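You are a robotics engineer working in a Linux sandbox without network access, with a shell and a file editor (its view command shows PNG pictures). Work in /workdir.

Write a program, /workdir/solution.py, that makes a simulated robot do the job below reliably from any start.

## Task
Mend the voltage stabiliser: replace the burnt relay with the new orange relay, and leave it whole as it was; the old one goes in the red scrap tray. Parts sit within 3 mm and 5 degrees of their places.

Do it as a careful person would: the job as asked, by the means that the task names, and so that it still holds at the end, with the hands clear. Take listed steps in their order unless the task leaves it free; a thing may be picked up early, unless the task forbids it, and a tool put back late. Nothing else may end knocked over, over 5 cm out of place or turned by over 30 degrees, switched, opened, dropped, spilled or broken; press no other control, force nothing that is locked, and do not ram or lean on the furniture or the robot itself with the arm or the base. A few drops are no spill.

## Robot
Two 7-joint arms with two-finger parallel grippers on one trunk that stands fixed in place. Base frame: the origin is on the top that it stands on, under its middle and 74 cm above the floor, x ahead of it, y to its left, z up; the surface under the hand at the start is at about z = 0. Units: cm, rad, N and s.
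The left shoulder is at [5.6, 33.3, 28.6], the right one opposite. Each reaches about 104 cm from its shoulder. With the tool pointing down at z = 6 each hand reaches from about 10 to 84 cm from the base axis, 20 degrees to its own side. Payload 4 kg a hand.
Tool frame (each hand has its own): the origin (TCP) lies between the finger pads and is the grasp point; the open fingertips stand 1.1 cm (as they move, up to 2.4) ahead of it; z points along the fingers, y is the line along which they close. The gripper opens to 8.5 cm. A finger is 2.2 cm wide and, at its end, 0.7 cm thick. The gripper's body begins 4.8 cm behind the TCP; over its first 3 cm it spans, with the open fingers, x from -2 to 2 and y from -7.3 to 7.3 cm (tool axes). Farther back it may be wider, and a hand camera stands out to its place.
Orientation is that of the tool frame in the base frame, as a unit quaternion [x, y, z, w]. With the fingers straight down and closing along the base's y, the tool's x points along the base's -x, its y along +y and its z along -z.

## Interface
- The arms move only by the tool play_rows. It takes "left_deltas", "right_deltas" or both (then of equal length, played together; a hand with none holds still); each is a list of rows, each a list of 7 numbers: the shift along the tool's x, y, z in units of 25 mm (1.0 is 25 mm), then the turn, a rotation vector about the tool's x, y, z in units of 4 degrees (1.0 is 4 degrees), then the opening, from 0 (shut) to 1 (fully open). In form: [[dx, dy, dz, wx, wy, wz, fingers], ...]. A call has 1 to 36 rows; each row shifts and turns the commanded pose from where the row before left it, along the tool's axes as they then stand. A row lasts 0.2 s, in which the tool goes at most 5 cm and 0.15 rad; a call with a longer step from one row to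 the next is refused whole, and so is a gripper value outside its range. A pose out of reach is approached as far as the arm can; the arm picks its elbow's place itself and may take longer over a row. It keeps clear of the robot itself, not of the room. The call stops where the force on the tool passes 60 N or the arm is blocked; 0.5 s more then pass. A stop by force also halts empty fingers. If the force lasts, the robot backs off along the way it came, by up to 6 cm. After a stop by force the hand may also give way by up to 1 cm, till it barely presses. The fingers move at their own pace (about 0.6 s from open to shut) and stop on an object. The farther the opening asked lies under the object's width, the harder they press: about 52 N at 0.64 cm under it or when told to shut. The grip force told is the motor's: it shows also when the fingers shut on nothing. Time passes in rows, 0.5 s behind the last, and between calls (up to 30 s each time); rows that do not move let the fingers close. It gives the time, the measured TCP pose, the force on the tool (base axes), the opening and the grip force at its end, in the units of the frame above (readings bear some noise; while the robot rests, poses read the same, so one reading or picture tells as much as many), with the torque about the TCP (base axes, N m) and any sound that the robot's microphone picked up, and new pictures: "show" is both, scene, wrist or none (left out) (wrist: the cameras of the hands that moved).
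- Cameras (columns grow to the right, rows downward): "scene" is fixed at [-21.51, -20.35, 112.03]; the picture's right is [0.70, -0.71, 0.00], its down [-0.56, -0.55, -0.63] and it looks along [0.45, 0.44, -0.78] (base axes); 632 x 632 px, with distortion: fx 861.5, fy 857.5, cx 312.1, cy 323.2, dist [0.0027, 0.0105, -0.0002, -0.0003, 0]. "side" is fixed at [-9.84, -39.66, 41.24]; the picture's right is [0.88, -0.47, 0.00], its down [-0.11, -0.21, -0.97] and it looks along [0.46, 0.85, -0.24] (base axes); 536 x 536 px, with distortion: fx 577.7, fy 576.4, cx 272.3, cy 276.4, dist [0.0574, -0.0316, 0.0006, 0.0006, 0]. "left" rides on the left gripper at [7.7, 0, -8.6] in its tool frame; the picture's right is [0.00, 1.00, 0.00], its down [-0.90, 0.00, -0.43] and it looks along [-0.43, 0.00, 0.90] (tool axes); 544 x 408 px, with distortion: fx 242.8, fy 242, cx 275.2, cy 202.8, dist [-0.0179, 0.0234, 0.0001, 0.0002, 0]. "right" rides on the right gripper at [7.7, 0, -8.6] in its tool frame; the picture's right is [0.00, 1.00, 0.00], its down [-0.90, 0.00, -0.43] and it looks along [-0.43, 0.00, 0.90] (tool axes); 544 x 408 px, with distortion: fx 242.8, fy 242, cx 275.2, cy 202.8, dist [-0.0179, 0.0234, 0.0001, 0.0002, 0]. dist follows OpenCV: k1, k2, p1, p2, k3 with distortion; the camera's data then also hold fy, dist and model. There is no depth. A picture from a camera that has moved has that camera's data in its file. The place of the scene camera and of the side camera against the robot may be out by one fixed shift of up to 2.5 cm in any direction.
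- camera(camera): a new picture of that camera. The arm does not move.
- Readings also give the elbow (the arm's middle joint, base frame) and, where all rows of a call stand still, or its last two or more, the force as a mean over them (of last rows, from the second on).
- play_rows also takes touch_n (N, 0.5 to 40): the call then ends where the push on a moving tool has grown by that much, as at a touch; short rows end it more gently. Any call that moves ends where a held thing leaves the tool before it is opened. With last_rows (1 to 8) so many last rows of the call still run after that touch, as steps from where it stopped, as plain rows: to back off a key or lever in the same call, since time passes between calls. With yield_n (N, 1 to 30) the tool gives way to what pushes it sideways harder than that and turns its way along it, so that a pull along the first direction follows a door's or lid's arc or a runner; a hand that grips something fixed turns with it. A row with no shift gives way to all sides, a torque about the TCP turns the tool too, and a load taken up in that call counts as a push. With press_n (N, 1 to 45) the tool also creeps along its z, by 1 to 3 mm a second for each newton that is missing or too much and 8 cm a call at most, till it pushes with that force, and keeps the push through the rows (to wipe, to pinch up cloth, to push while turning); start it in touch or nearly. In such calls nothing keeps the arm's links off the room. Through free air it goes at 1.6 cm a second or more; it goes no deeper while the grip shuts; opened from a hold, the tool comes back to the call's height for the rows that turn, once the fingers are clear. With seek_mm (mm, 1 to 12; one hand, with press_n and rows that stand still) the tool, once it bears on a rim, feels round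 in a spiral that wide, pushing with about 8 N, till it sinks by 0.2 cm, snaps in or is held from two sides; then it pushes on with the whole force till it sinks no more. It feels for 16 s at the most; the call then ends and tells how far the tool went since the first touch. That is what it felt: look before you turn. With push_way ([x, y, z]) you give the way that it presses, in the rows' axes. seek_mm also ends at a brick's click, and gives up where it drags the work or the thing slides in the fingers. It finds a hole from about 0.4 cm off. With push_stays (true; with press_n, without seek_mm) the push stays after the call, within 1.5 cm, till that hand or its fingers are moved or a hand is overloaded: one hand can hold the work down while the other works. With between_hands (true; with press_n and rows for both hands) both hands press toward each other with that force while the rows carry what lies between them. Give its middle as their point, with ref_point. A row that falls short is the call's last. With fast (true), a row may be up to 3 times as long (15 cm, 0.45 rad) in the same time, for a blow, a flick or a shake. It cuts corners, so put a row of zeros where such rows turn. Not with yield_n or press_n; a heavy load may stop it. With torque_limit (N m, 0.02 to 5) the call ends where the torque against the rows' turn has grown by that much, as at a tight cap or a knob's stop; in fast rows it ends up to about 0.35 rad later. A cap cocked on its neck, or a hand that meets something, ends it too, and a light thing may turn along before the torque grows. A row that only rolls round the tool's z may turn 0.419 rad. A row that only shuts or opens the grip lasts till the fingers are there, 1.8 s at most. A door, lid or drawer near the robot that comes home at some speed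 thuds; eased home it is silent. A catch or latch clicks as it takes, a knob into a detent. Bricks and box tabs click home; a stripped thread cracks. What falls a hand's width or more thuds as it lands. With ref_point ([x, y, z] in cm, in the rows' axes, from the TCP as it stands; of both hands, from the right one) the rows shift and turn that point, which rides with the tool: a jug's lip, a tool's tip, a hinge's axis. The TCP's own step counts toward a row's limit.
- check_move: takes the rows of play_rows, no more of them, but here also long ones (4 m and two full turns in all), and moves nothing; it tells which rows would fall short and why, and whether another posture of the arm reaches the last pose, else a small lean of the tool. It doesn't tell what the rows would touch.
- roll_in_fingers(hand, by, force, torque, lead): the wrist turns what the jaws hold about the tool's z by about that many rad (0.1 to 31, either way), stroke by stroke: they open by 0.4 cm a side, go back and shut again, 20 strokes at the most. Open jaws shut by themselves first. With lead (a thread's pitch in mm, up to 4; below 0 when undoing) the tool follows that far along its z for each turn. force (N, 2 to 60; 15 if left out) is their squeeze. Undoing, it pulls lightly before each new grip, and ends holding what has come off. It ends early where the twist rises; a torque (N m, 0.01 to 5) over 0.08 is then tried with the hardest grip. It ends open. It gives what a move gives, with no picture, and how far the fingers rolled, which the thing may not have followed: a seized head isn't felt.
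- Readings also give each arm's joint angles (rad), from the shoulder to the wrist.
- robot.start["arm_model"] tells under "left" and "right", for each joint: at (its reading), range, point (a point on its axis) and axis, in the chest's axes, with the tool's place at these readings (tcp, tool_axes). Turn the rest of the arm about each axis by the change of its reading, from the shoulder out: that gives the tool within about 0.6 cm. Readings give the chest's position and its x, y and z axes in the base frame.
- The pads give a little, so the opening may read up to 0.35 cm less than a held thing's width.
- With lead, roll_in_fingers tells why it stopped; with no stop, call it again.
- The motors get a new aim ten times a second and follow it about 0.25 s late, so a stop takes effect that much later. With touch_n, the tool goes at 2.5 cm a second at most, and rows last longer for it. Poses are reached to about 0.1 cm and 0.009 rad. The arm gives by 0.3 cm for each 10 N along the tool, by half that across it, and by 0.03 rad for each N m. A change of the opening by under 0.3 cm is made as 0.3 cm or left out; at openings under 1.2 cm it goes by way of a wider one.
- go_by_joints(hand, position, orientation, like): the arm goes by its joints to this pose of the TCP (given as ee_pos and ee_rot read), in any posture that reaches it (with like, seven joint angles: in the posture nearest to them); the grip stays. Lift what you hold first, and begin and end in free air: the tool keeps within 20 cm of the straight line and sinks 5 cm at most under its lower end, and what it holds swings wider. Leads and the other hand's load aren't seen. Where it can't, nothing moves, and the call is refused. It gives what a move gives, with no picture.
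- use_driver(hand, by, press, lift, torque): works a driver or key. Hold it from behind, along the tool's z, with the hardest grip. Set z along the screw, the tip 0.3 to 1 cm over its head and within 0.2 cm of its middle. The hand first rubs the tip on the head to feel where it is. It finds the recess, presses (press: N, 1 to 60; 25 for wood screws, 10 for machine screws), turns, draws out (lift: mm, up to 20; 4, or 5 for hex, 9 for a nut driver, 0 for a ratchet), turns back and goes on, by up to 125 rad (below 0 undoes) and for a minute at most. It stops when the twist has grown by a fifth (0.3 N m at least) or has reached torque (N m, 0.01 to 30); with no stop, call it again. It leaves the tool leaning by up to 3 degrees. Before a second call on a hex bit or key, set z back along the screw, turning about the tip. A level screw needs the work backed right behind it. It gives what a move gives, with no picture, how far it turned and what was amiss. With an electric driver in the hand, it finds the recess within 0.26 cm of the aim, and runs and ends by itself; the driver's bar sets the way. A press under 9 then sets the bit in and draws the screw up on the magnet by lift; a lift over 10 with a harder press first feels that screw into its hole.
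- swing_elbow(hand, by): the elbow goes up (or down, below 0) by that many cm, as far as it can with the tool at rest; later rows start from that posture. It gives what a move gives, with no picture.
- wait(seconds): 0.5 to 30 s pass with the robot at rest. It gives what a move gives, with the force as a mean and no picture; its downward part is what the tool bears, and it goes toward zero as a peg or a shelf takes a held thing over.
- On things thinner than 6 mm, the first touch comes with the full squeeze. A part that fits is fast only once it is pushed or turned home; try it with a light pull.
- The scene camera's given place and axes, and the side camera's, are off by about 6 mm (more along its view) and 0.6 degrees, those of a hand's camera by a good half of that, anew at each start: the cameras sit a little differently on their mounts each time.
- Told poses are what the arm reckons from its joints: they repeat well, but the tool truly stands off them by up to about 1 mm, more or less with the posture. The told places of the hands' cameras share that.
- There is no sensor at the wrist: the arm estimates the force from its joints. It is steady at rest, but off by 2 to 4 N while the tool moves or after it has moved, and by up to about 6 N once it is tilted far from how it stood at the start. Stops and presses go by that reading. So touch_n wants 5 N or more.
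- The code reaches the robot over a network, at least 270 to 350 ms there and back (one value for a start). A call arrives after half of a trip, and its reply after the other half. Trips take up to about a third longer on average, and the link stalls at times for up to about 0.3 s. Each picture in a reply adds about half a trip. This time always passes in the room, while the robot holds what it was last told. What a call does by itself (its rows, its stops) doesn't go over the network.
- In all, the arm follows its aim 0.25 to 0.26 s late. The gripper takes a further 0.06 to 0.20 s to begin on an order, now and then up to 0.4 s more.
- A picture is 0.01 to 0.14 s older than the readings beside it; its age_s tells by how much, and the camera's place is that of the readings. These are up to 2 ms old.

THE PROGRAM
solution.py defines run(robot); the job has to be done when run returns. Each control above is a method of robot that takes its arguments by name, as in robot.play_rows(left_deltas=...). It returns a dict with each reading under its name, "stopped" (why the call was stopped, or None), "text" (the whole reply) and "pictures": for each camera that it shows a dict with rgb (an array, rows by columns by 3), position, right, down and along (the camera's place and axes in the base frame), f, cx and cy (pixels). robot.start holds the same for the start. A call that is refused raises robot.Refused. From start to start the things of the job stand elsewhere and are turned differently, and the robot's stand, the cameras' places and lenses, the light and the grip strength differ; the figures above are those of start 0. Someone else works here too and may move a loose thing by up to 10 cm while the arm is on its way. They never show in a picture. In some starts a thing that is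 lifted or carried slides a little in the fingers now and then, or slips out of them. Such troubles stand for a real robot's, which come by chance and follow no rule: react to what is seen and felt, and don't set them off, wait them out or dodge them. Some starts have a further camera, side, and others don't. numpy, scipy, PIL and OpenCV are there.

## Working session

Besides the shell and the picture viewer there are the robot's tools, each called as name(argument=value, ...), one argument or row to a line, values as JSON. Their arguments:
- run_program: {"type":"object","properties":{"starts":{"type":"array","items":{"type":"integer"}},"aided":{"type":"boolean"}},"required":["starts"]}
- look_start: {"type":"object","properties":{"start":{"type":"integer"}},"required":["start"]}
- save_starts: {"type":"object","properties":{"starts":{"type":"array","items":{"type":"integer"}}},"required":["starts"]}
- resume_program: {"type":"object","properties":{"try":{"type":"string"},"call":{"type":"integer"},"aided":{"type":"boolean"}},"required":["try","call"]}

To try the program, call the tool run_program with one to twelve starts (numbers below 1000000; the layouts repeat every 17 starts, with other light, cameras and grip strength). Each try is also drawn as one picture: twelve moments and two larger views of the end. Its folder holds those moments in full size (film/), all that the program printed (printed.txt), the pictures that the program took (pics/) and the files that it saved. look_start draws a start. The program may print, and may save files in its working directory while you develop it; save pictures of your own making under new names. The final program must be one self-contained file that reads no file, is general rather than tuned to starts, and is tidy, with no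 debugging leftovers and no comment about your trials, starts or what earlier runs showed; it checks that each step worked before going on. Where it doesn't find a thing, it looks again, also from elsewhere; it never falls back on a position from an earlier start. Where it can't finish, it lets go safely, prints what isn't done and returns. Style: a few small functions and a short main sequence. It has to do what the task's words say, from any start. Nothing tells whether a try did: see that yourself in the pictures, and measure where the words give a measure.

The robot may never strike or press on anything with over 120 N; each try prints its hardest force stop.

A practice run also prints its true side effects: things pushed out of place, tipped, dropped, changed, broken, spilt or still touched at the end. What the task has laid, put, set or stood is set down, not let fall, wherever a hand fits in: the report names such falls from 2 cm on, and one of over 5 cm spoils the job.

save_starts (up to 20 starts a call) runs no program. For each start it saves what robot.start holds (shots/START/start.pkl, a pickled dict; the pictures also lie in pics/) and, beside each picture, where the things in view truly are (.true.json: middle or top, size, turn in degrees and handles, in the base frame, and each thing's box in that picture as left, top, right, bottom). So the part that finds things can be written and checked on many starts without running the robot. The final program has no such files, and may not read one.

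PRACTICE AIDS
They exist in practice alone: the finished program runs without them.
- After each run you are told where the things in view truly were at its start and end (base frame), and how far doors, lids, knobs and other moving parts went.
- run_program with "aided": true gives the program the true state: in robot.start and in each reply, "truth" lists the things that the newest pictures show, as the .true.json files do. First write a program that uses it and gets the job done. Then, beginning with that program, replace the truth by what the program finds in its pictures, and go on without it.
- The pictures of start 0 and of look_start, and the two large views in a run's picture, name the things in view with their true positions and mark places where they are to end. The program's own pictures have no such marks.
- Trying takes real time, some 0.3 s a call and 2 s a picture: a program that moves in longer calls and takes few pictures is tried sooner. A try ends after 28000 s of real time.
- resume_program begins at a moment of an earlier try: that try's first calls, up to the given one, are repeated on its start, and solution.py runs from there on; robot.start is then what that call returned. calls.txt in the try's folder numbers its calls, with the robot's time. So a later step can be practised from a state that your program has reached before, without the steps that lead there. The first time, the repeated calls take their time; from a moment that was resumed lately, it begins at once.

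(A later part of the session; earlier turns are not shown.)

```bash
cd /workdir && ls && ls dev runs | tail -60 && wc -l solution.py dev/*.py && cmp solution.py old/final_058.py && echo same && cat build.sh keep.sh
```

```text
build.sh
data
dev
keep.sh
mont.py
old
pics
pr.sh
runs
shots
solution.py
start0
tmp
048_start64
049_start64
050_start64
051_start66
051_start67
051_start69
051_start70
051_start71
051_start72
051_start81
051_start98
052_start67
053_start67
054_start67
055_start115
055_start73
055_start74
055_start75
055_start76
055_start77
055_start78
055_start79
055_start80
055_start82
055_start83
055_start84
056_start1001
056_start132
056_start20011
056_start204
056_start205
056_start206
056_start207
056_start208
056_start30017
056_start400009
056_start500010
056_start777777
057_start207
058_start301
058_start302
058_start303
058_start304
058_start305
058_start306
058_start307
058_start308
058_start309
058_start310
058_start311
058_start312
059_start312
060_start312
061_start11
061_start3
061_start6
061_start8
062_start11
062_start6
062_start8
  1112 solution.py
     4 dev/05_log.py
   109 dev/10_geometry.py
   107 dev/15_things.py
   171 dev/20_vision.py
    56 dev/30_room.py
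   276 dev/40_arm.py
   208 dev/50_bench.py
   224 dev/60_job.py
    53 dev/90_dev.py
    44 dev/base0.py
    20 dev/kin0.py
     8 dev/x_312.py
    27 dev/x_cov.py
    27 dev/x_drop.py
    13 dev/x_len.py
     7 dev/x_res.py
    25 dev/x_side.py
     8 dev/x_t.py
    36 dev/x_tru.py
  2535 total
same
#!/bin/bash
# usage: build.sh dev [extra files] | final
cd /workdir/dev
F="10_geometry.py 15_things.py 20_vision.py 30_room.py 40_arm.py 50_bench.py 60_job.py"
if [ "$1" = final ]; then cat $F | grep -v '# DEV$' > ../solution.py; else shift; cat $F 90_dev.py "$@" > ../solution.py; fi
cd .. && python -c "import solution" && wc -l solution.py
#!/bin/bash
cd /workdir; cp old/final_058.py solution.py
for d in runs/$1*; do mkdir -p data/$(basename $d); cp $d/pics/*left.* $d/pics/*right.* data/$(basename $d)/ 2>/dev/null; done; du -sh data
```

```bash
cd /workdir && sed -n 1,420p solution.py
```

```text
"""Replace the burnt relay of the voltage stabiliser.

Lengths are in cm and angles in rad; a pose is a 4 x 4 matrix in the base frame.
"""
from contextlib import suppress
from dataclasses import dataclass, replace
from itertools import cycle, product

import cv2
import numpy as np
from numpy.linalg import inv, norm
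from scipy import ndimage
from scipy.optimize import least_squares
from scipy.spatial.transform import Rotation


class Trouble(Exception):
    """A step did not work out."""


class Lost(Trouble):
    """A thing has to be found again; near is the pose about which to look first, if there is one."""

    def __init__(self, thing, near, why):
        super().__init__(f"the {thing.name} {why}")
        self.thing, self.near = thing, near


# ---------------------------------------------------------------- geometry

def shift(x=0.0, y=0.0, z=0.0):
    pose = np.eye(4)
    pose[:3, 3] = x, y, z
    return pose


def turn(x=0.0, y=0.0, z=0.0):
    pose = np.eye(4)
    pose[:3, :3] = cv2.Rodrigues(np.array([x, y, z], float))[0]
    return pose


def flat(x, y, yaw, z=0.0):
    return shift(x, y, z) @ turn(z=yaw)


def apply(pose, points):
    return np.asarray(points) @ pose[:3, :3].T + pose[:3, 3]


def unit(vectors):
    return vectors / (norm(vectors, axis=-1, keepdims=True) + 1e-9)


def heading(vector):
    return np.arctan2(vector[1], vector[0])


def wrap(angle):
    return (angle + np.pi) % (2 * np.pi) - np.pi


def apart(poses, pose):
    """Distance and angle from one pose, or each of many, to another."""
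    cosine = (np.sum(poses[..., :3, :3] * pose[:3, :3], axis=(-2, -1)) - 1) / 2
    return norm(poses[..., :3, 3] - pose[:3, 3], axis=-1), np.arccos(np.clip(cosine, -1, 1))


def spun(poses, degrees):
    """The poses turned about the vertical, in steps of so many degrees."""
    return np.array([turn(z=yaw) @ pose for pose in poses for yaw in np.radians(np.arange(0, 360, degrees))])


def spun_in_place(pose, degrees):
    return shift(*pose[:3, 3]) @ spun([shift(*-pose[:3, 3]) @ pose], degrees)


def placed(poses, places):
    """Each of the poses shifted to each of the places."""
    moved = np.tile(poses, (len(places), 1, 1))
    moved[:, :3, 3] += np.repeat(places, len(poses), axis=0)
    return moved


def around(point, radius, step):
    """A level grid of places about a point."""
    line = np.arange(-radius, radius + step / 2, step)
    return np.array([(x, y, 0) for x, y in product(line, line)]) + point


def tool_pose(point, yaw, lean):
    """Fingers down and the camera towards yaw; a positive lean swings the fingertips that way."""
    return shift(*point) @ turn(z=yaw) @ turn(x=np.pi) @ turn(y=lean)


def yaw_and_lean(tool):
    return heading(tool[:3, 1]) + np.pi / 2, np.arctan2(tool[2, 0], -tool[2, 2])


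def fingertip_lead(opening):
    """How far the fingertips, which swing on links, stand ahead of the TCP."""
    return np.sqrt(5.7 ** 2 - (opening / 2 - 0.5) ** 2) - 3.28


def beyond(value, limit):
    return np.maximum(value - limit, 0.0) ** 2


# ---------------------------------------------------------------- the things

# Weights on red, green, blue and their spread that are higher on a thing than around it.
ORANGE, GOLD, RED = (1.0, -0.8, -0.6, 0), (0.3, 0.4, -0.9, 0), (0.5, -1.5, 0.5, 0)
GREEN, PALE, WHITE = (-1.0, 0.6, -0.2, 0), (-0.3, 0.5, 0.6, 0), (-1.0, 0.8, 0.6, 0)
DARK, BLACK = (0, -0.5, -0.6, 0), (-0.25, -0.2, -0.2, 0)
GREY, SMOKY = (-0.15, -0.15, -0.15, -0.7), (-0.4, -0.4, -0.4, -0.6)
TOP, BOTTOM, SIDES = [(0, 0, 1)], [(0, 0, -1)], [(1, 0, 0), (-1, 0, 0), (0, 1, 0), (0, -1, 0)]
SAMPLE = [("point", "d", 3), ("along", "d", 3), ("front", "d", 3), ("side", "d", 3), ("colour", "d", 4)]


def box(centre, size, colour, spacing, faces=TOP + BOTTOM + SIDES):
    """Samples along the edges that can outline the coloured faces of a box.

    A sample holds its point, the way along the edge, the normal of a coloured face, that of the face
    beside it if that is coloured too, and the colour.
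    """
    samples = []
    for front, out in product(faces, TOP + BOTTOM + SIDES):
        along = np.cross(front, out)
        length = np.abs(along) @ size
        count = round(length / spacing)
        for i in range(count):
            point = centre + np.add(front, out) * size / 2 + along * length * ((i + 0.5) / count - 0.5)
            samples.append((point, along, front, out if out in faces else (0, 0, 0), colour))
    return np.array(samples, SAMPLE)


@dataclass(eq=False)
class Thing:
    name: str
    rough: np.ndarray  # the outline that it is sought by
    fine: np.ndarray  # the outline that it is fitted by
    strength: float  # the least strength of its colour
    found: float  # the least likeness at which a search has found it
    there: float  # the least likeness at which it is still where it was
    close: float  # the same, with the fingers right at it
    grid: int  # cm between the places of a search
    degrees: int  # between the turns of a search
    rests: list  # its poses at rest on the table, upright first and the rare ones from the fourth on
    blocks: list  # boxes (centre, size) that enclose it, the widest one first
    holds: tuple = ()  # blocks to grip it by: (pose, size, how far the fingers may slant to their z, cost)
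    balls: tuple = ()  # balls (x, y, z, radius) that enclose it


# The stabiliser's frame lies on the table: x along the row of relays, y towards their stripes.
CASE, BOARD = ((0, 0, 3.5), (19.85, 12.35, 7.0)), ((0, 0, 7.4), (15.4, 5.4, 0.8))
SOCKETS = np.array([(x, 0, 9.5) for x in (-5, 0, 5)])
COVER_SEAT = shift(z=13.5)
BODY, SHELL = ((0, 0, 0), (2.8, 2.4, 3.4)), ((0, 0, 0.2), (2.8, 2.4, 2.95))
PINS = [box((x, 0.5, -2.25), (0.5, 0.1, 0.7), GOLD, 0.25, SIDES[2:]) for x in (-0.7, 0.7)]
HANDLE, HOOD = ((0, 0, 0.25), (6.75, 1.3, 1.4)), ((0, 0, -3.75), (16.2, 6.2, 5.5))
WALLS, TRAY_FLOOR = ((0, 0, 1.5), (9.8, 11.8, 2.8)), 0.4

STABILISER = Thing(
    "stabiliser",
    rough=np.hstack([box(*CASE, PALE, 2.0, TOP), box(*BOARD, GREEN, 2.0, TOP + SIDES),
                     *(box(socket + SHELL[0], SHELL[1], ORANGE, 0.8, TOP + SIDES) for socket in SOCKETS)]),
    fine=np.hstack([box(*CASE, PALE, 0.6, TOP), box(*BOARD, GREEN, 0.6, TOP + SIDES),
                    *(box((0.8 * vent, -4.8, 7), (0.3, 1.4, 0), DARK, 0.58, TOP) for vent in range(-10, 11))]),
    strength=-1.0, found=0.6, there=0.6, close=0.3, grid=2, degrees=10, rests=[shift()],
    blocks=[CASE, (SOCKETS[1], (12.8, 2.4, 3.4))])
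TRAY = Thing(
    "scrap tray", rough=box(*WALLS, RED, 2.0), fine=box(*WALLS, RED, 0.8),
    strength=-0.2, found=0.55, there=0.62, close=0.3, grid=2, degrees=15, rests=[shift()],
    blocks=[((0, 0, 0.2), (9.8, 11.8, 0.4)), *(((x, 0, 1.5), (0.2, 11.8, 3)) for x in (-4.8, 4.8)),
            *(((0, y, 1.5), (9.8, 0.2, 3)) for y in (-5.8, 5.8))])
NEW = Thing(
    "new relay", rough=box(*SHELL, ORANGE, 1.0, TOP + SIDES),
    fine=np.hstack([box(*SHELL, ORANGE, 0.4, TOP + SIDES), box((0, 0.8, 1.7), (2.5, 0.55, 0), WHITE, 0.4, TOP),
                    box((0, 0, -1.5), (2.8, 2.4, 0.4), BLACK, 0.4, BOTTOM + SIDES), *PINS]),
    strength=0.3, found=0.43, there=0.33, close=0.25, grid=1, degrees=45,
    rests=[shift(z=z) @ turn(*np.radians(tilt)) for z, *tilt in
           ((2.6, 0, 0), (1.2, 90, 0), (1.2, -90, 0), (1.4, 0, 90), (1.4, 0, -90), (1.7, 180, 0))],
    blocks=[((0, 0, -0.45), (2.8, 2.4, 4.3))], balls=((0, 0, -0.4, 2.3),),
    holds=((shift(), BODY[1], np.pi, 0), (shift(z=-0.45) @ turn(y=np.pi / 2), (4.3, 2.4, 2.8), np.pi, 50)))
BURNT = replace(
    NEW, name="burnt relay", rough=box(*BODY, GREY, 1.0), fine=np.hstack([box(*BODY, GREY, 0.25), *PINS]),
    strength=-0.55, found=0.5, there=0.45, close=0.05)
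COVER = Thing(
    "cover", rough=np.hstack([box(*HANDLE, SMOKY, 0.8), box(*HOOD, SMOKY, 2.5)]),
    fine=np.hstack([box(*HANDLE, SMOKY, 0.4), box(*HOOD, SMOKY, 0.8)]),
    strength=-1.02, found=0.6, there=0.37, close=0.15, grid=1, degrees=20,
    rests=[shift(z=z) @ turn(np.radians(tilt)) for z, tilt in ((6.5, 0), (3.1, 90), (1.25, 138.5))],
    blocks=[((0, 0, -2.75), (16.2, 6.2, 7.5))],
    holds=((shift(), (7.0, 1.4, 2.0), 1.32, 0),
           *((shift(x, 0, -5.9) @ turn(np.pi), (0.2, 9, 9), 0.65, 10) for x in (-8, 8))),
    balls=tuple((x, 0, -3.5, 4.0) for x in (-5.5, 0, 5.5)))


def hidden_by_case(case, eyes, points):
    """Whether the lines of sight to points lower than the stabiliser's top pass through that top."""
    eyes, points, (length, width, height) = apply(inv(case), eyes), apply(inv(case), points), CASE[1]
    share = (eyes[..., 2:] - height) / (eyes[..., 2:] - points[..., 2:])
    crossing = np.abs(eyes + share * (points - eyes))[..., :2]
    return (points[..., 2] < height - 0.5) & (crossing < (length / 2 + 0.4, width / 2 + 0.4)).all(axis=-1)


# ---------------------------------------------------------------- seeing

# How far a fit tends to shift and turn a thing, by the base's axes, and the camera on its mount.
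ON_ITS_LEVEL, ANYHOW = (2, 2, 0, 0, 0, 0.3), (2, 2, 1, 0.2, 0.2, 0.3)
WITH_MOUNT = (*ON_ITS_LEVEL, 0.35, 0.35, 0.35, 0.007, 0.007, 0.007)


class View:
    """A picture from a hand's camera, blank where the fingers are. Known holds the poses of things."""

    def __init__(self, arm, picture, known):
        self.arm, self.known, self.told = arm, known, np.eye(4)
        self.told[:3] = np.transpose([picture[key] for key in ("right", "down", "along", "position")])
        self.lens = np.array([[picture["f"], 0, picture["cx"]],
                              [0, picture.get("fy", picture["f"]), picture["cy"]], [0, 0, 1]])
        rgb = cv2.undistort(np.float32(picture["rgb"]), self.lens, np.float64(picture.get("dist", [0] * 5)))
        self.rgb = cv2.GaussianBlur(rgb, (0, 0), 0.7)
        gap, tip = arm.read("opening") / 2 - 0.25, fingertip_lead(arm.read("opening")) + 0.4
        half = np.array([(-1.0, gap * 0.7, -4.0), (-1.2, gap, -2.0), (-1.2, gap, tip), (1.5, gap, tip),
                         (1.5, gap + 1.7, tip), (1.8, gap + 2.3, -2.2), (1.8, 12.0, -4.0), (-4.0, 12.0, -6.0)])
        hand = self.pixels(apply(self.seen(arm.pose()), np.vstack([half, half[::-1] * (1, -1, 1)])))
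        hidden = cv2.fillPoly(np.uint8(cv2.erode(rgb.max(axis=2), np.ones((7, 7))) == 0), [np.int32(hand)], 1)
        self.colours = np.dstack([self.rgb, np.ptp(self.rgb, axis=2)])
        self.colours[hidden > 0] = np.nan

    def seen(self, pose, mount_error=None):
        """A pose, or many, in the camera's frame."""
        error = self.arm.mount_error if mount_error is None else mount_error
        return inv(self.told @ shift(*error[:3]) @ turn(*error[3:])) @ pose

    def pixels(self, points):
        return points[..., :2] / np.maximum(points[..., 2:], 0.1) * self.lens.diagonal()[:2] + self.lens[:2, 2]

    def sample(self, image, points):
        """The values of an image of this view at rows of points in the camera's frame."""
        pixels, values = np.float32(self.pixels(points)), np.zeros(points.shape[:2] + image.shape[2:], "f")
        for rows in (slice(i, i + 30000) for i in range(0, len(pixels), 30000)):
            values[rows] = cv2.remap(image, pixels[rows], None, cv2.INTER_LINEAR, borderValue=(np.nan,) * 4)
        return values

    def strength(self, points, colour):
        """How strongly a colour shows at points in the base frame."""
        colours = self.sample(self.colours, apply(self.seen(np.eye(4)), points[:, None]))[:, 0]
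        return colours @ colour / (colours[:, :3].mean(axis=1) + 25)

    def table(self):
        """An image that is 1 on plain wood or mat, -1 at edges within those colours, and 0 elsewhere."""
        rgb = cv2.GaussianBlur(self.rgb, (0, 0), 1.0) + 5
        white = rgb[rgb.min(axis=2) >= np.percentile(rgb.min(axis=2), 92)].mean(axis=0)
        tone = np.log(rgb / white)
        red, green, blue = np.moveaxis(tone, -1, 0)
        wood = (np.abs(green - blue - 0.38) < 0.23) & (np.abs(red - green - 0.24) < 0.16)
        mat = (np.abs(green - red - 0.25) < 0.17) & (green - blue < 0.2)
        seen = (green > -1.5) & np.isfinite(self.colours[..., 0])
        patches = ndimage.label(ndimage.binary_opening((wood | mat) & seen, np.ones((3, 3))))[0]
        large = (patches > 0) & (np.bincount(patches.ravel())[patches] > 0.025 * patches.size)
        edge = norm(cv2.morphologyEx(tone, cv2.MORPH_GRADIENT, np.ones((5, 5))), axis=2) > 0.35
        return np.float32(large * np.where(edge, -1, 1))

    def profiles(self, shape, poses, offsets):
        """Colour strength across the outlines of a shape, from inside out, at each of the poses.

        Also gives the pose and the sample of the shape that each profile belongs to.
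        """
        seen = self.seen(poses)
        eyes = -np.einsum("nij,ni->nj", seen[:, :3, :3], seen[:, :3, 3])
        along, front, side = (eyes @ shape[way].T - (shape["point"] * shape[way]).sum(axis=1)
                              for way in ("along", "front", "side"))
        pose, sample = np.nonzero((front > 0) & (side <= 0) & (np.abs(along) < 0.9 * norm(eyes, axis=1)[:, None]))
        points = np.einsum("nij,nj->ni", seen[pose, :3, :3], shape["point"][sample]) + seen[pose, :3, 3]
        across = unit(np.cross(points, np.einsum("nij,nj->ni", seen[pose, :3, :3], shape["along"][sample])))
        colours = self.sample(self.colours, points[:, None] + offsets[:, None] * across[:, None])
        if STABILISER in self.known:
            colours[hidden_by_case(self.seen(self.known[STABILISER]), (0, 0, 0), points)] = np.nan
        strength = np.einsum("nkc,nc->nk", colours, shape["colour"][sample])
        return strength / (colours[..., :3].mean(axis=(1, 2)) + 25)[:, None], pose, sample, points, across

    def edges(self, shape, pose, reach):
        """For outline points: the normals of the planes through the camera and the edges near them."""
        offsets = np.linspace(-reach, reach, 25)
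        strength, _, sample, points, across = self.profiles(shape, pose[None], offsets)
        drop = np.nan_to_num(strength[:, :-4] - strength[:, 4:])
        peak = drop.argmax(axis=1)[:, None]
        top = drop.max(axis=1, keepdims=True)
        share = np.maximum(drop - 0.6 * top, 0) * (np.abs(np.arange(21) - peak) <= 4) + 1e-9
        offset = share @ offsets[2:-2] / share.sum(axis=1)
        normals = unit(across - points * (offset / norm(points, axis=1) ** 2)[:, None])
        weight = np.clip(top / 0.08 - 0.25, 0, 1) * (peak % 20 > 0)
        return shape["point"][sample], normals * weight


def likeness(views, shape, poses, reach, hidden=0.0):
    """For each pose, the share of the shape's outline that shows as it should in the best two views.

    Hidden tells how much a stretch of the outline counts that cannot be seen.
    """
    scores = []
    for view in views:
        strength, pose = view.profiles(shape, poses, reach * np.array([-1, -0.5, 0.5, 1]))[:2]
        votes = np.nan_to_num(np.tanh((strength - strength[:, ::-1])[:, :2] / 0.1).mean(axis=1), nan=hidden)
        scores.append(np.bincount(pose, votes, len(poses)) / (np.bincount(pose, None, len(poses)) + 1e-9))
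    return np.sort(scores, axis=0)[-2:].mean(axis=0)


def shows(views, thing, pose, reach, least):
    """Whether what can be seen of a thing's outline has at least that likeness."""
    return likeness(views, thing.fine, pose[None], reach, least - 0.03)[0] >= least


def refine(views, shape, pose, play, reaches):
    """Fit a pose to the edges. What has no play is held fixed."""
    arm, mount_error = views[0].arm, views[0].arm.mount_error
    play = np.pad(play, (0, 12 - len(play)))
    change = np.zeros(np.count_nonzero(play))

    def unpack(change):
        values = np.diag(play)[:, play > 0] @ change
        moved = shift(*pose[:3, 3] + values[:3]) @ turn(*values[3:6]) @ shift(*-pose[:3, 3]) @ pose
        return moved, mount_error + values[6:]

    def misfit(change):
        moved, error = unpack(change)
        gaps = [(unit(apply(view.seen(moved, error), points)) * normals).sum(axis=1) * view.lens[0, 0]
                for view, (points, normals) in zip(views, found)]
        return np.concatenate([*gaps, *[change / 3] * 9])

    for reach in reaches:
        found = [view.edges(shape, unpack(change)[0], reach) for view in views]
        change = least_squares(misfit, change, loss="cauchy", f_scale=0.7, xtol=1e-3, ftol=1e-4).x
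        arm.mount_error = unpack(change)[1]
    return unpack(change)[0]


def match(views, thing, pose, play=ON_ITS_LEVEL):
    """Fit a thing from a pose near its own. Gives the likeness and the pose."""
    pose = refine(views, thing.rough, pose, play, (0.4 + 0.4 * thing.grid, 0.6))
    pose = refine(views, thing.fine, pose, play, (0.4, 0.4))
    return likeness(views, thing.fine, pose[None], 0.2)[0], pose


def find(views, thing, poses, tries, play=ON_ITS_LEVEL):
    """Try a thing at each of the poses, and match it from the best few."""
    reach = 0.4 + 0.4 * thing.grid
    scores, fits = np.zeros(len(poses)), []
    for i in range(0, len(poses), 2000):
        scores[i:i + 2000] = likeness(views, thing.rough, poses[i:i + 2000], reach)
    while len(fits) < tries and (scores > 0).any():
        fits.append(match(views, thing, poses[scores.argmax()], play))
        distance, angle = apart(poses, poses[scores.argmax()])
        scores[(distance < 2 * reach) & (angle < 0.4)] = 0
    return fits


def best(fits):
    return max(fits, key=lambda fit: fit[0], default=(0.0, None))


def coloured(views, thing, rest, places):
    """Those places at which some view has the main colour of a thing that rests there."""
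    colour, middle = thing.rough["colour"][0], thing.blocks[0][0] if thing is not COVER else HANDLE[0]
    return places[np.any([view.strength(places + apply(rest, middle), colour) > thing.strength
                          for view in views], axis=0)]


# ---------------------------------------------------------------- free space

CELLS = np.stack(np.meshgrid(np.arange(-20.0, 80), np.arange(-80.0, 81), 0.0, indexing="ij"), axis=-1)[:, :, 0]
LEVELS = np.arange(28.0)
STEEPEST, TALLEST = 8.0, 0.1  # limits to an unknown thing's height, per cm from its edge and per cell of its area


class Room:
    """For each 1 cm cell: how high things may stand there, and whether it is bare table."""

    def __init__(self, heights, bare, blocks):
        patches = ndimage.label(heights > 0)[0]
        slopes, areas = ndimage.distance_transform_edt(heights > 0), np.bincount(patches.ravel())[patches]
        self.heights, self.bare = np.min([heights, STEEPEST * slopes, TALLEST * areas], axis=0) - 1, bare.copy()
        for pose, size in blocks:
            inside, top = footprint(pose, size, 0.5), pose[2, 3] + np.abs(pose[2, :3]) @ size / 2
            self.heights[inside], self.bare[inside] = np.maximum(self.heights[inside], round(top)), False
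        free = (np.arange(50) > self.heights[..., None]) | (self.heights[..., None] < 1)
        self.distances = ndimage.distance_transform_edt(free)

    def crowding(self, poses, balls):
        """A cost for each pose at which the balls come near something that stands on the table."""
        index = np.moveaxis(ball_places(poses, balls) - CELLS[0, 0], -1, 0)
        gaps = ndimage.map_coordinates(self.distances, index, order=1, mode="nearest") - balls[:, 3]
        return (2 * beyond(2.3, gaps) + 20 * beyond(0.8, gaps)).sum(axis=1)

    def spots(self, part, rest):
        """Poses on the bare table ahead for a part in that resting pose, with a cost for tight ones."""
        space = ndimage.distance_transform_edt(self.bare & (CELLS[..., 0] > 4))
        poses = placed(spun([rest], 15), CELLS[::2, ::2][space[::2, ::2] > 3])
        balls = np.array(part.balls)
        index = np.moveaxis(ball_places(poses, balls) - CELLS[0, 0], -1, 0)[:2]
        spare = (ndimage.map_coordinates(space, index, order=1) - balls[:, 3]).min(axis=1)
        return poses[spare > -0.7], (0.3 * beyond(3.0, spare) + 20 * beyond(0.7, spare))[spare > -0.7]


def ball_places(poses, balls):
    return np.einsum("nij,kj->nki", poses[:, :3, :3], balls[:, :3]) + poses[:, None, :3, 3]


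def footprint(pose, size, margin):
    """The cells under a box about pose that rests on one of its faces."""
    local = apply(inv(pose), CELLS + (0, 0, pose[2, 3]))
    return (np.abs(local) <= np.divide(size, 2) + margin).all(axis=-1)


def map_table(views):
    """Heights and bare cells of the table: space is free along each line of sight that ends on it."""
    voxels = CELLS.reshape(-1, 1, 3) + LEVELS[:, None] * (0, 0, 1)
    votes = np.nan_to_num([view.sample(view.table(), apply(view.seen(np.eye(4)), voxels)) for view in views])
```

```bash
cd /workdir && sed -n 420,790p solution.py
```

```text
    votes = np.nan_to_num([view.sample(view.table(), apply(view.seen(np.eye(4)), voxels)) for view in views])
    heights = np.where((np.abs(votes) > 0.5).any(axis=0), LEVELS, LEVELS[-1]).min(axis=1).reshape(CELLS.shape[:2])
    patches = ndimage.label(heights == 0)[0]
    table = patches == np.bincount(patches[patches > 0], minlength=2).argmax()
    return heights, table & (votes[..., 0].sum(axis=0) > 0.5).reshape(table.shape)


# ---------------------------------------------------------------- the arms

FULL_OPENING = 8.5
HOVER = 6.0
CAMERA = (7.7, 0.0, -8.6)
UNFIT = 250.0  # the cost from which on a tool pose is not used
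# Balls (x, y, z, radius) in the tool frame around the knuckles, the cameras, the hand and the wrist.
HAND = np.array([(0, 3.2, -2, 1.5), (0, -3.2, -2, 1.5), (0, 4.6, -6, 2.2), (0, -4.6, -6, 2.2),
                 (8, 0, -9.3, 2.6), (6, 3, -15, 2.5), (6, -3, -15, 2.5), (-4, 0, -11, 2.4),
                 (0, 0, -10, 4.4), (0, 0, -16, 4.6), (0, 0, -23, 5), (0, 0, -31, 7)])
FINGERTIPS = np.array([(0, 2.6, 1.2, 1.2), (0, -2.6, 1.2, 1.2)])
FOREARM = np.array([(0, 0, -10, 5), (0, 0, -18, 5), (0, 0, -26, 5)])
# Ways to swing round the arm's foot: the share of its lean that the hand keeps, the widest radius, a cost.
SWINGS = [(1, np.inf, 0), (0, np.inf, 2), (0, 26, 5), (0, 20, 8)]


class Arm:
    """One arm: its last readings, what it holds, and its moves."""

    def __init__(self, robot, side):
        model = robot.start["arm_model"][side]
        joints = np.array([*model["point"], model["tcp"]]) + robot.start["chest position"]
        self.robot, self.side, self.reply = robot, side, robot.start
        self.shoulder = np.array([*joints[0, :2], joints[1, 2]])
        self.links = norm(np.diff(joints[1::2], axis=0), axis=1)
        self.roll_sign = np.sign(model["axis"][0][2])
        self.outward = np.sign(self.shoulder[1])
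        self.opening = FULL_OPENING
        self.part, self.in_hand, self.width = None, None, 0.0
        self.mount_error = np.zeros(6)
        self.sounds, self.mishaps = [], []

    def read(self, name):
        return self.reply[f"{self.side}_{name}"]

    def pose(self):
        return shift(*self.read("ee_pos")) @ turn(*Rotation.from_quat(self.read("ee_rot")).as_rotvec())

    def look(self, known):
        return View(self, self.robot.camera(camera=self.side)["pictures"][self.side], known)

    def rows(self, path, step, swing):
        rows = []
        for a, b in zip([self.pose(), *path], path):
            move = inv(a) @ b
            spin = Rotation.from_matrix(move[:3, :3]).as_rotvec()
            count = int(max(norm(move[:3, 3]) / step, norm(spin) / swing)) + 1
            for i in range(count):
                ahead = move[:3, 3] @ turn(*spin * i / count)[:3, :3]
                rows.append([*ahead / count / 2.5, *np.degrees(spin) / count / 4,
                             self.opening / FULL_OPENING])
        return np.array(rows).tolist()

    def follow(self, path, step=3.5, **options):
        """Move through the poses of path. Returns why the arm stopped early, or None."""
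        rows = self.rows(path, step, 0.13)
        for i in range(0, len(rows), 36):
            self.reply = self.robot.play_rows(**{f"{self.side}_deltas": rows[i:i + 36]}, **options)
            self.sounds.append(self.reply.get("heard") or "")
            if self.part and (self.read("opening") < self.width - 0.8 or "left the tool" in self.reply["text"]):
                part, self.part = self.part, None
                raise Lost(part, self.pose() @ self.in_hand, "has left the fingers")
            if self.reply["stopped"]:
                break
        return self.reply["stopped"]

    def can_follow(self, path):
        try:
            reply = self.robot.check_move(**{f"{self.side}_deltas": self.rows(path, 100, 3)})
        except self.robot.Refused:
            return False
        return f"{self.side} hand would fall short" not in reply

    def rise(self, height, step=2.5, **options):
        return self.follow([shift(z=height) @ self.pose()], step, **options)

    def fingers(self, opening):
        self.opening = min(opening, FULL_OPENING)
        self.follow([self.pose()])

    def press(self, force, **options):
        self.follow([self.pose()] * 8, press_n=force, push_way=(-self.pose()[2, :3]).tolist(), **options)

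    def ease_off(self):
        for _ in range(6):
            if self.read("ft_force")[2] > 10:
                self.rise(0.022 * self.read("ft_force")[2], 0.3)

    def back_off(self):
        self.rise(np.clip(30 - self.pose()[2, 3], 0, HOVER), 1.5)

    def let_go(self):
        part, self.part = self.part, None
        self.fingers(self.read("opening") + 1.2)
        if part is COVER:
            self.follow([self.pose() @ shift(z=-3.5)], 1.0)
        self.back_off()
        self.fingers(FULL_OPENING)

    def last_heard(self, sound, other):
        """Whether a sound was heard, and the other one not since."""
        sounds = " ".join(self.sounds)
        return sounds.rfind(sound) > sounds.rfind(other)

    def mishaps_near(self, pose):
        return sum(apart(mishap, pose)[0] < HOVER + 2 for mishap in self.mishaps)

    def forearms(self, tools):
        """The forearm's poses with the elbow up: at the wrist, y along the elbow's axis, z away from it."""
        upper, fore, hand = self.links
        poses = tools @ shift(z=-hand)
        span = poses[:, :3, 3] - self.shoulder
        length, along, hinge = norm(span, axis=1), unit(span), unit(np.cross([0, 0, 1], span))
        cosine = np.clip((length ** 2 + fore ** 2 - upper ** 2) / (2 * length * fore), -1, 1)[:, None]
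        ahead = cosine * along + np.sqrt(1 - cosine ** 2) * np.cross(hinge, along)
        poses[:, :3, :3] = np.stack([np.cross(hinge, ahead), hinge, ahead], axis=2)
        return poses

    def strain(self, room, tools):
        """A cost for tool poses that bring the joints near their ends, or the forearm near things."""
        forearms = self.forearms(tools)
        span = forearms[:, :3, 3] - self.shoulder
        length, radius = norm(span, axis=1), norm(span[:, :2], axis=1)
        x, y, z = np.einsum("nij,ni->jn", tools[:, :3, :3], forearms[:, :3, 2])
        forward_bend = np.sum(forearms[:, :3, 0] * tools[:, :3, 2], axis=1)
        return (10 * beyond(26.0, length) + beyond(length, 67.0) + beyond(16.0, radius)
                + 300 * beyond(np.arccos(np.clip(z, -1, 1)), 1.8) + 100 * beyond(0.25, forward_bend)
                + 30 * beyond(np.abs(np.arctan2(y, x)), 2.6) + 30 * beyond(np.abs(heading(span.T)), 1.9)
                + room.crowding(forearms, FOREARM))

    def cost(self, room, tools):
        """A cost for tool poses: strain, and nearness to things, to the table and to earlier mishaps."""
        heights = ball_places(tools, HAND)[..., 2] - HAND[:, 3]
        costs = 10 * beyond(1.5, heights).sum(axis=1) + 0.1 * beyond(17.0, heights[:, -1])
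        if (costs >= UNFIT).all():
            return costs
        for mishap in self.mishaps:
            distance, angle = apart(tools, mishap)
            same_pinch = (distance < 3.5) & (np.abs(tools[:, :3, 1] @ mishap[:3, 1]) > 0.9)
            costs += 15 * (distance < HOVER + 1) * (angle < 0.4) + 20 * same_pinch
        costs += room.crowding(tools, HAND) + 0.2 * room.crowding(tools, FINGERTIPS)
        return costs + self.strain(room, tools)

    def polar(self, tool):
        """A tool pose as radius, bearing and height about the arm's foot, twist and lean."""
        out = tool[:2, 3] - self.shoulder[:2]
        yaw, lean = yaw_and_lean(tool)
        return np.array([norm(out), heading(out), tool[2, 3], wrap(yaw - heading(out)), lean])

    def from_polar(self, radius, bearing, height, twist, lean):
        point = apply(flat(*self.shoulder[:2], bearing), [radius, 0, height])
        return tool_pose(point, bearing + twist, lean)

    def route(self, room, start, goal, part, in_hand):
        """The lowest clear way: up, round the arm's foot, if need be straightened or drawn in, and down."""
        a, b = self.polar(start), self.polar(goal)
        if np.allclose(start, self.pose()):
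            joints = self.read("joint angles")
            twist = self.roll_sign * (joints[4] + joints[6])
            a[3] = twist + wrap(a[3] - twist)
        balls, arcs = np.vstack([HAND, load(part, in_hand)]), []
        for height, (leaning, widest, effort) in product(range(8, 45, 2), SWINGS):
            a[2], b[2] = max(a[2], height), max(b[2], height)
            between = np.linspace(a, b, 25) * (1, 1, 1, 1, leaning)
            between[:, 0] = np.minimum(between[:, 0], widest)
            points = [*np.linspace(a, between[0], 3, False), *between, *np.linspace(between[-1], b, 4)[1:]]
            arc = np.array([self.from_polar(*point) for point in points])
            effort += 0.2 * self.strain(room, arc).max() + 0.1 * height
            arcs.append((room.crowding(arc, balls).sum() + effort, arc))
        return [*min(arcs, key=lambda entry: entry[0])[1][::3], goal]

    def route_to(self, room, goal):
        return self.route(room, self.pose(), goal, self.part, self.in_hand)

    def raise_elbow(self):
        """Bring the elbow back up if it has drifted to a side."""
        span = apply(self.pose(), (0, 0, -self.links[2])) - self.shoulder
        if abs((self.read("elbow") - self.shoulder) @ unit(np.cross([0, 0, 1], span))) > 10:
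            self.reply = self.robot.swing_elbow(hand=self.side, by=20)

    def unwind(self, room):
        """If the upper arm or the wrist has rolled over, turn it back, high up and with both nearly straight."""
        joints, bearing = self.read("joint angles"), -0.6 * self.outward
        if abs(joints[2]) > 1.6 or joints[5] < 0:
            self.travel(room, self.from_polar(54, bearing, 42, 0, 0.9))
            with suppress(self.robot.Refused):
                self.reply = self.robot.go_by_joints(
                    hand=self.side, position=self.read("ee_pos"), orientation=self.read("ee_rot"),
                    like=[float(self.roll_sign * bearing), 0, 0, 1.9, 0, 0.35, 0])

    def travel(self, room, goal):
        stopped = self.follow(self.route_to(room, goal))
        if stopped or apart(self.pose(), goal)[0] > 1.0:
            raise Trouble(f"the {self.side} hand did not get to its place ({stopped})")
        self.raise_elbow()

    def travel_to_best(self, room, tools, penalties, above=0.0):
        """Travel to, or above, the cheapest of the tool poses that is in reach, and give its index."""
        for index in cheapest(tools, penalties + self.cost(room, tools) + way_cost(self.pose(), tools)):
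            goal = shift(z=above) @ tools[index]
            if self.can_follow([*self.route_to(room, goal), tools[index]]):
                self.travel(room, goal)
                return index
        raise Trouble(f"the {self.side} hand finds no way to its place")


def load(part, in_hand):
    """Balls in the tool frame around the fingertips and what they hold."""
    return np.vstack([FINGERTIPS, *((*apply(in_hand, ball[:3]), ball[3]) for ball in (part.balls if part else ()))])


def way_cost(start, tools):
    distance, angle = apart(tools, start)
    return 0.04 * distance + 0.3 * angle


def cheapest(tools, costs):
    """Indices of tool poses to try in turn; those like one that was tried move back in the queue."""
    for _ in range(30):
        if not np.less(costs, UNFIT).any():
            return
        index = np.argmin(costs)
        yield index
        distance, angle = apart(tools, tools[index])
        costs = costs + 4.0 * (distance < 10) * (angle < 1.0)
        costs[index] = UNFIT


def grips(part, at):
    """The ways to pinch a part between two side faces of a hold: (cost, tool pose in its frame, width)."""
    leans = np.radians(np.arange(-60, 61, 5))
    for (hold, size, slant, cost), axis, side, lean in product(part.holds, (0, 1), (1, -1), leans):
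        block = at @ hold
        across, width = side * block[:3, axis], size[axis]
        if abs(across[2]) > 0.75 or width > FULL_OPENING:
            continue
        middle = shift(*block[:3, 3]) @ turn(z=heading(across)) @ turn(y=-np.arcsin(across[2]))
        tips = inv(block) @ middle @ tool_pose((0, 0, 0), np.pi / 2, lean) @ shift(z=1.2)
        for up in (block[2, :3], np.array(TOP[0])):  # the tips stay above its underside and above its foot
            spare = up @ tips[:3, 3] - 1.1 * abs(up @ tips[:3, 0]) + np.abs(up) @ size / 2
            tips = shift(*up * max(0.3 - spare, 0)) @ tips
        if -tips[2, 2] >= np.cos(slant):
            yield cost + 8 * lean ** 2 + width, hold @ tips @ shift(z=-fingertip_lead(width)), width


def onward_cost(arm, room, part, poses, goals, penalties):
    """For poses of a part that differ in place and heading, the cost of taking it on to the best goal."""
    costs = np.full(len(poses), UNFIT)
    for cost, grip, _ in grips(part, poses[0]) if len(poses) else ():
        cost += np.min(penalties + arm.cost(room, goals @ grip), initial=UNFIT)
        if cost < UNFIT:
            costs = np.minimum(costs, 8 + cost + arm.cost(room, poses @ grip))
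    return costs


def choose_grip(arm, room, part, at, goals, penalties):
    """The grip, and its width, with which the arm best takes the part to one of the goals."""
    choices, costs = [], []
    for cost, grip, width in grips(part, at):
        cost += arm.cost(room, (at @ grip)[None])[0]
        if cost < UNFIT and len(goals):
            totals = cost + penalties + arm.cost(room, goals @ grip) + way_cost(at @ grip, goals @ grip)
            choices.append((grip, width, goals[totals.argmin()]))
            costs.append(totals.min())
    for index in cheapest(np.array([choice[0] for choice in choices]), costs):
        grip, width, goal = choices[index]
        above, above_goal = shift(z=HOVER) @ [at, goal] @ grip
        onward = arm.route(room, above, above_goal, part, inv(grip))
        if arm.can_follow([*arm.route_to(room, above), at @ grip, *onward, goal @ grip]):
            return grip, width
    arm.mishaps.append(at)
    raise Lost(part, at, "cannot be moved from where it seems to be")


# ---------------------------------------------------------------- knowing where things are

# Radius, outward bearing and lean of the hand for looking over the table.
LOOKOUTS = [(28, 0.8, 0.2), (28, 0.15, 0.2), (46, -0.2, 0.05), (28, -0.7, 0.2), (28, -1.4, 0.2)]


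class Bench:
    """What is known of the work place, and the arm that works there."""

    def __init__(self, robot):
        self.arm, self.idle_arm = Arm(robot, "right"), Arm(robot, "left")
        self.heights = LEVELS[-1] * (CELLS[..., 0] > -4)  # ahead of the robot, what is unseen counts as tall
        self.bare = np.zeros(CELLS.shape[:2], bool)
        self.overview, self.surveys = [], 0
        self.loose = {}  # the poses of the things that rest by themselves
        self.searches = {}  # for each lost thing, where to look next
        self.seats = {COVER: COVER_SEAT, NEW: shift(*SOCKETS.mean(axis=0))}  # in the stabiliser's frame
        self.seated = {COVER, BURNT}

    def seat(self, part):
        return self.where(STABILISER) @ self.seats[part]

    def where(self, thing):
        if thing in self.seated:
            return self.seat(thing)
        if thing not in self.loose:
            self.locate(thing)
        return self.loose[thing]

    def in_tray(self, pose):
        return TRAY in self.loose and all(np.abs(inv(self.loose[TRAY]) @ pose)[:2, 3] < np.divide(WALLS[1][:2], 2))

    def note(self, thing, pose):
        """From now on the thing's own shape stands for it in the map."""
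        self.loose[thing] = pose
        centre, size = thing.blocks[0]
        self.heights[footprint(pose @ shift(*centre), size, 2.0)] = 0

    def forget(self, thing, near):
        thing = STABILISER if thing in self.seated else thing
        self.loose.pop(thing, None)
        self.overview = []
        if near is not None:
            self.searches[thing] = cycle([near, near, None])

    def room(self, without=()):
        poses = dict(self.loose)
        if STABILISER in poses and COVER in self.seated:
            poses[COVER] = self.seat(COVER)
        things = [(pose @ shift(*centre), size)
                  for thing, pose in poses.items() if thing not in without for centre, size in thing.blocks]
        feet = [(shift(*self.arm.shoulder), (9, 9, 22)), (shift(*self.idle_arm.shoulder), (9, 9, 50))]
        mast = [(shift(), (12, 10, 26)), (shift(x=-6), (13, 5, 100))]
        return Room(self.heights, self.bare, things + feet + mast)

    def change_arms(self):
        arm = self.arm
        arm.travel(self.room(), arm.from_polar(28, 0.3 * arm.outward, 38, arm.polar(arm.pose())[3], 0))
        self.arm, self.idle_arm = self.idle_arm, arm

    def survey(self):
        """Look over the table from high up, from other places each time."""
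        arm, views = self.arm, []
        nearer, aside = (0, 6)[self.surveys % 2], (0, -0.3, 0.25)[self.surveys % 3]
        self.surveys += 1
        for radius, bearing, lean in LOOKOUTS:
            arm.travel(self.room(), arm.from_polar(radius - nearer, (bearing + aside) * arm.outward, 38, 0, lean))
            views.append(arm.look(self.loose))
        heights, bare = map_table(views)
        self.overview, self.heights, self.bare = views, np.minimum(self.heights, heights), self.bare | bare
        return views

    def close_view(self, point, twist, distance):
        """A slanting picture of a point from one side."""
        arm, room = self.arm, self.room()
        arm.unwind(room)
        yaw, ahead = heading(point - arm.shoulder) + twist, CAMERA + distance * unit([-0.3, 0, 0.95])
        options = np.array(list(product((-0.6, -0.3, 0, 0.3, 0.6), np.arange(-0.55, 0.7, 0.15), range(0, 20, 4))))
        tools = np.array([tool_pose(point, yaw + more, lean) @ shift(*-ahead) @ shift(z=-back)
                          for more, lean, back in options])
        penalties = (options - (0, -0.1, 0)) ** 2 @ (4, 8, 0.2)
        penalties += 10 * room.crowding(tools, load(arm.part, arm.in_hand))
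        if STABILISER in self.loose:
            eyes, corners = tools[:, None, :3] @ (*CAMERA, 1), around(point, 1.5, 3)
            penalties += 2 * hidden_by_case(self.loose[STABILISER], eyes, corners).sum(axis=1)
        arm.travel_to_best(room, tools, penalties)
        return arm.look(self.loose)

    def places(self, thing, near):
        """Where a thing may rest: on or beside the bare table and, if it is a part, on other things."""
```

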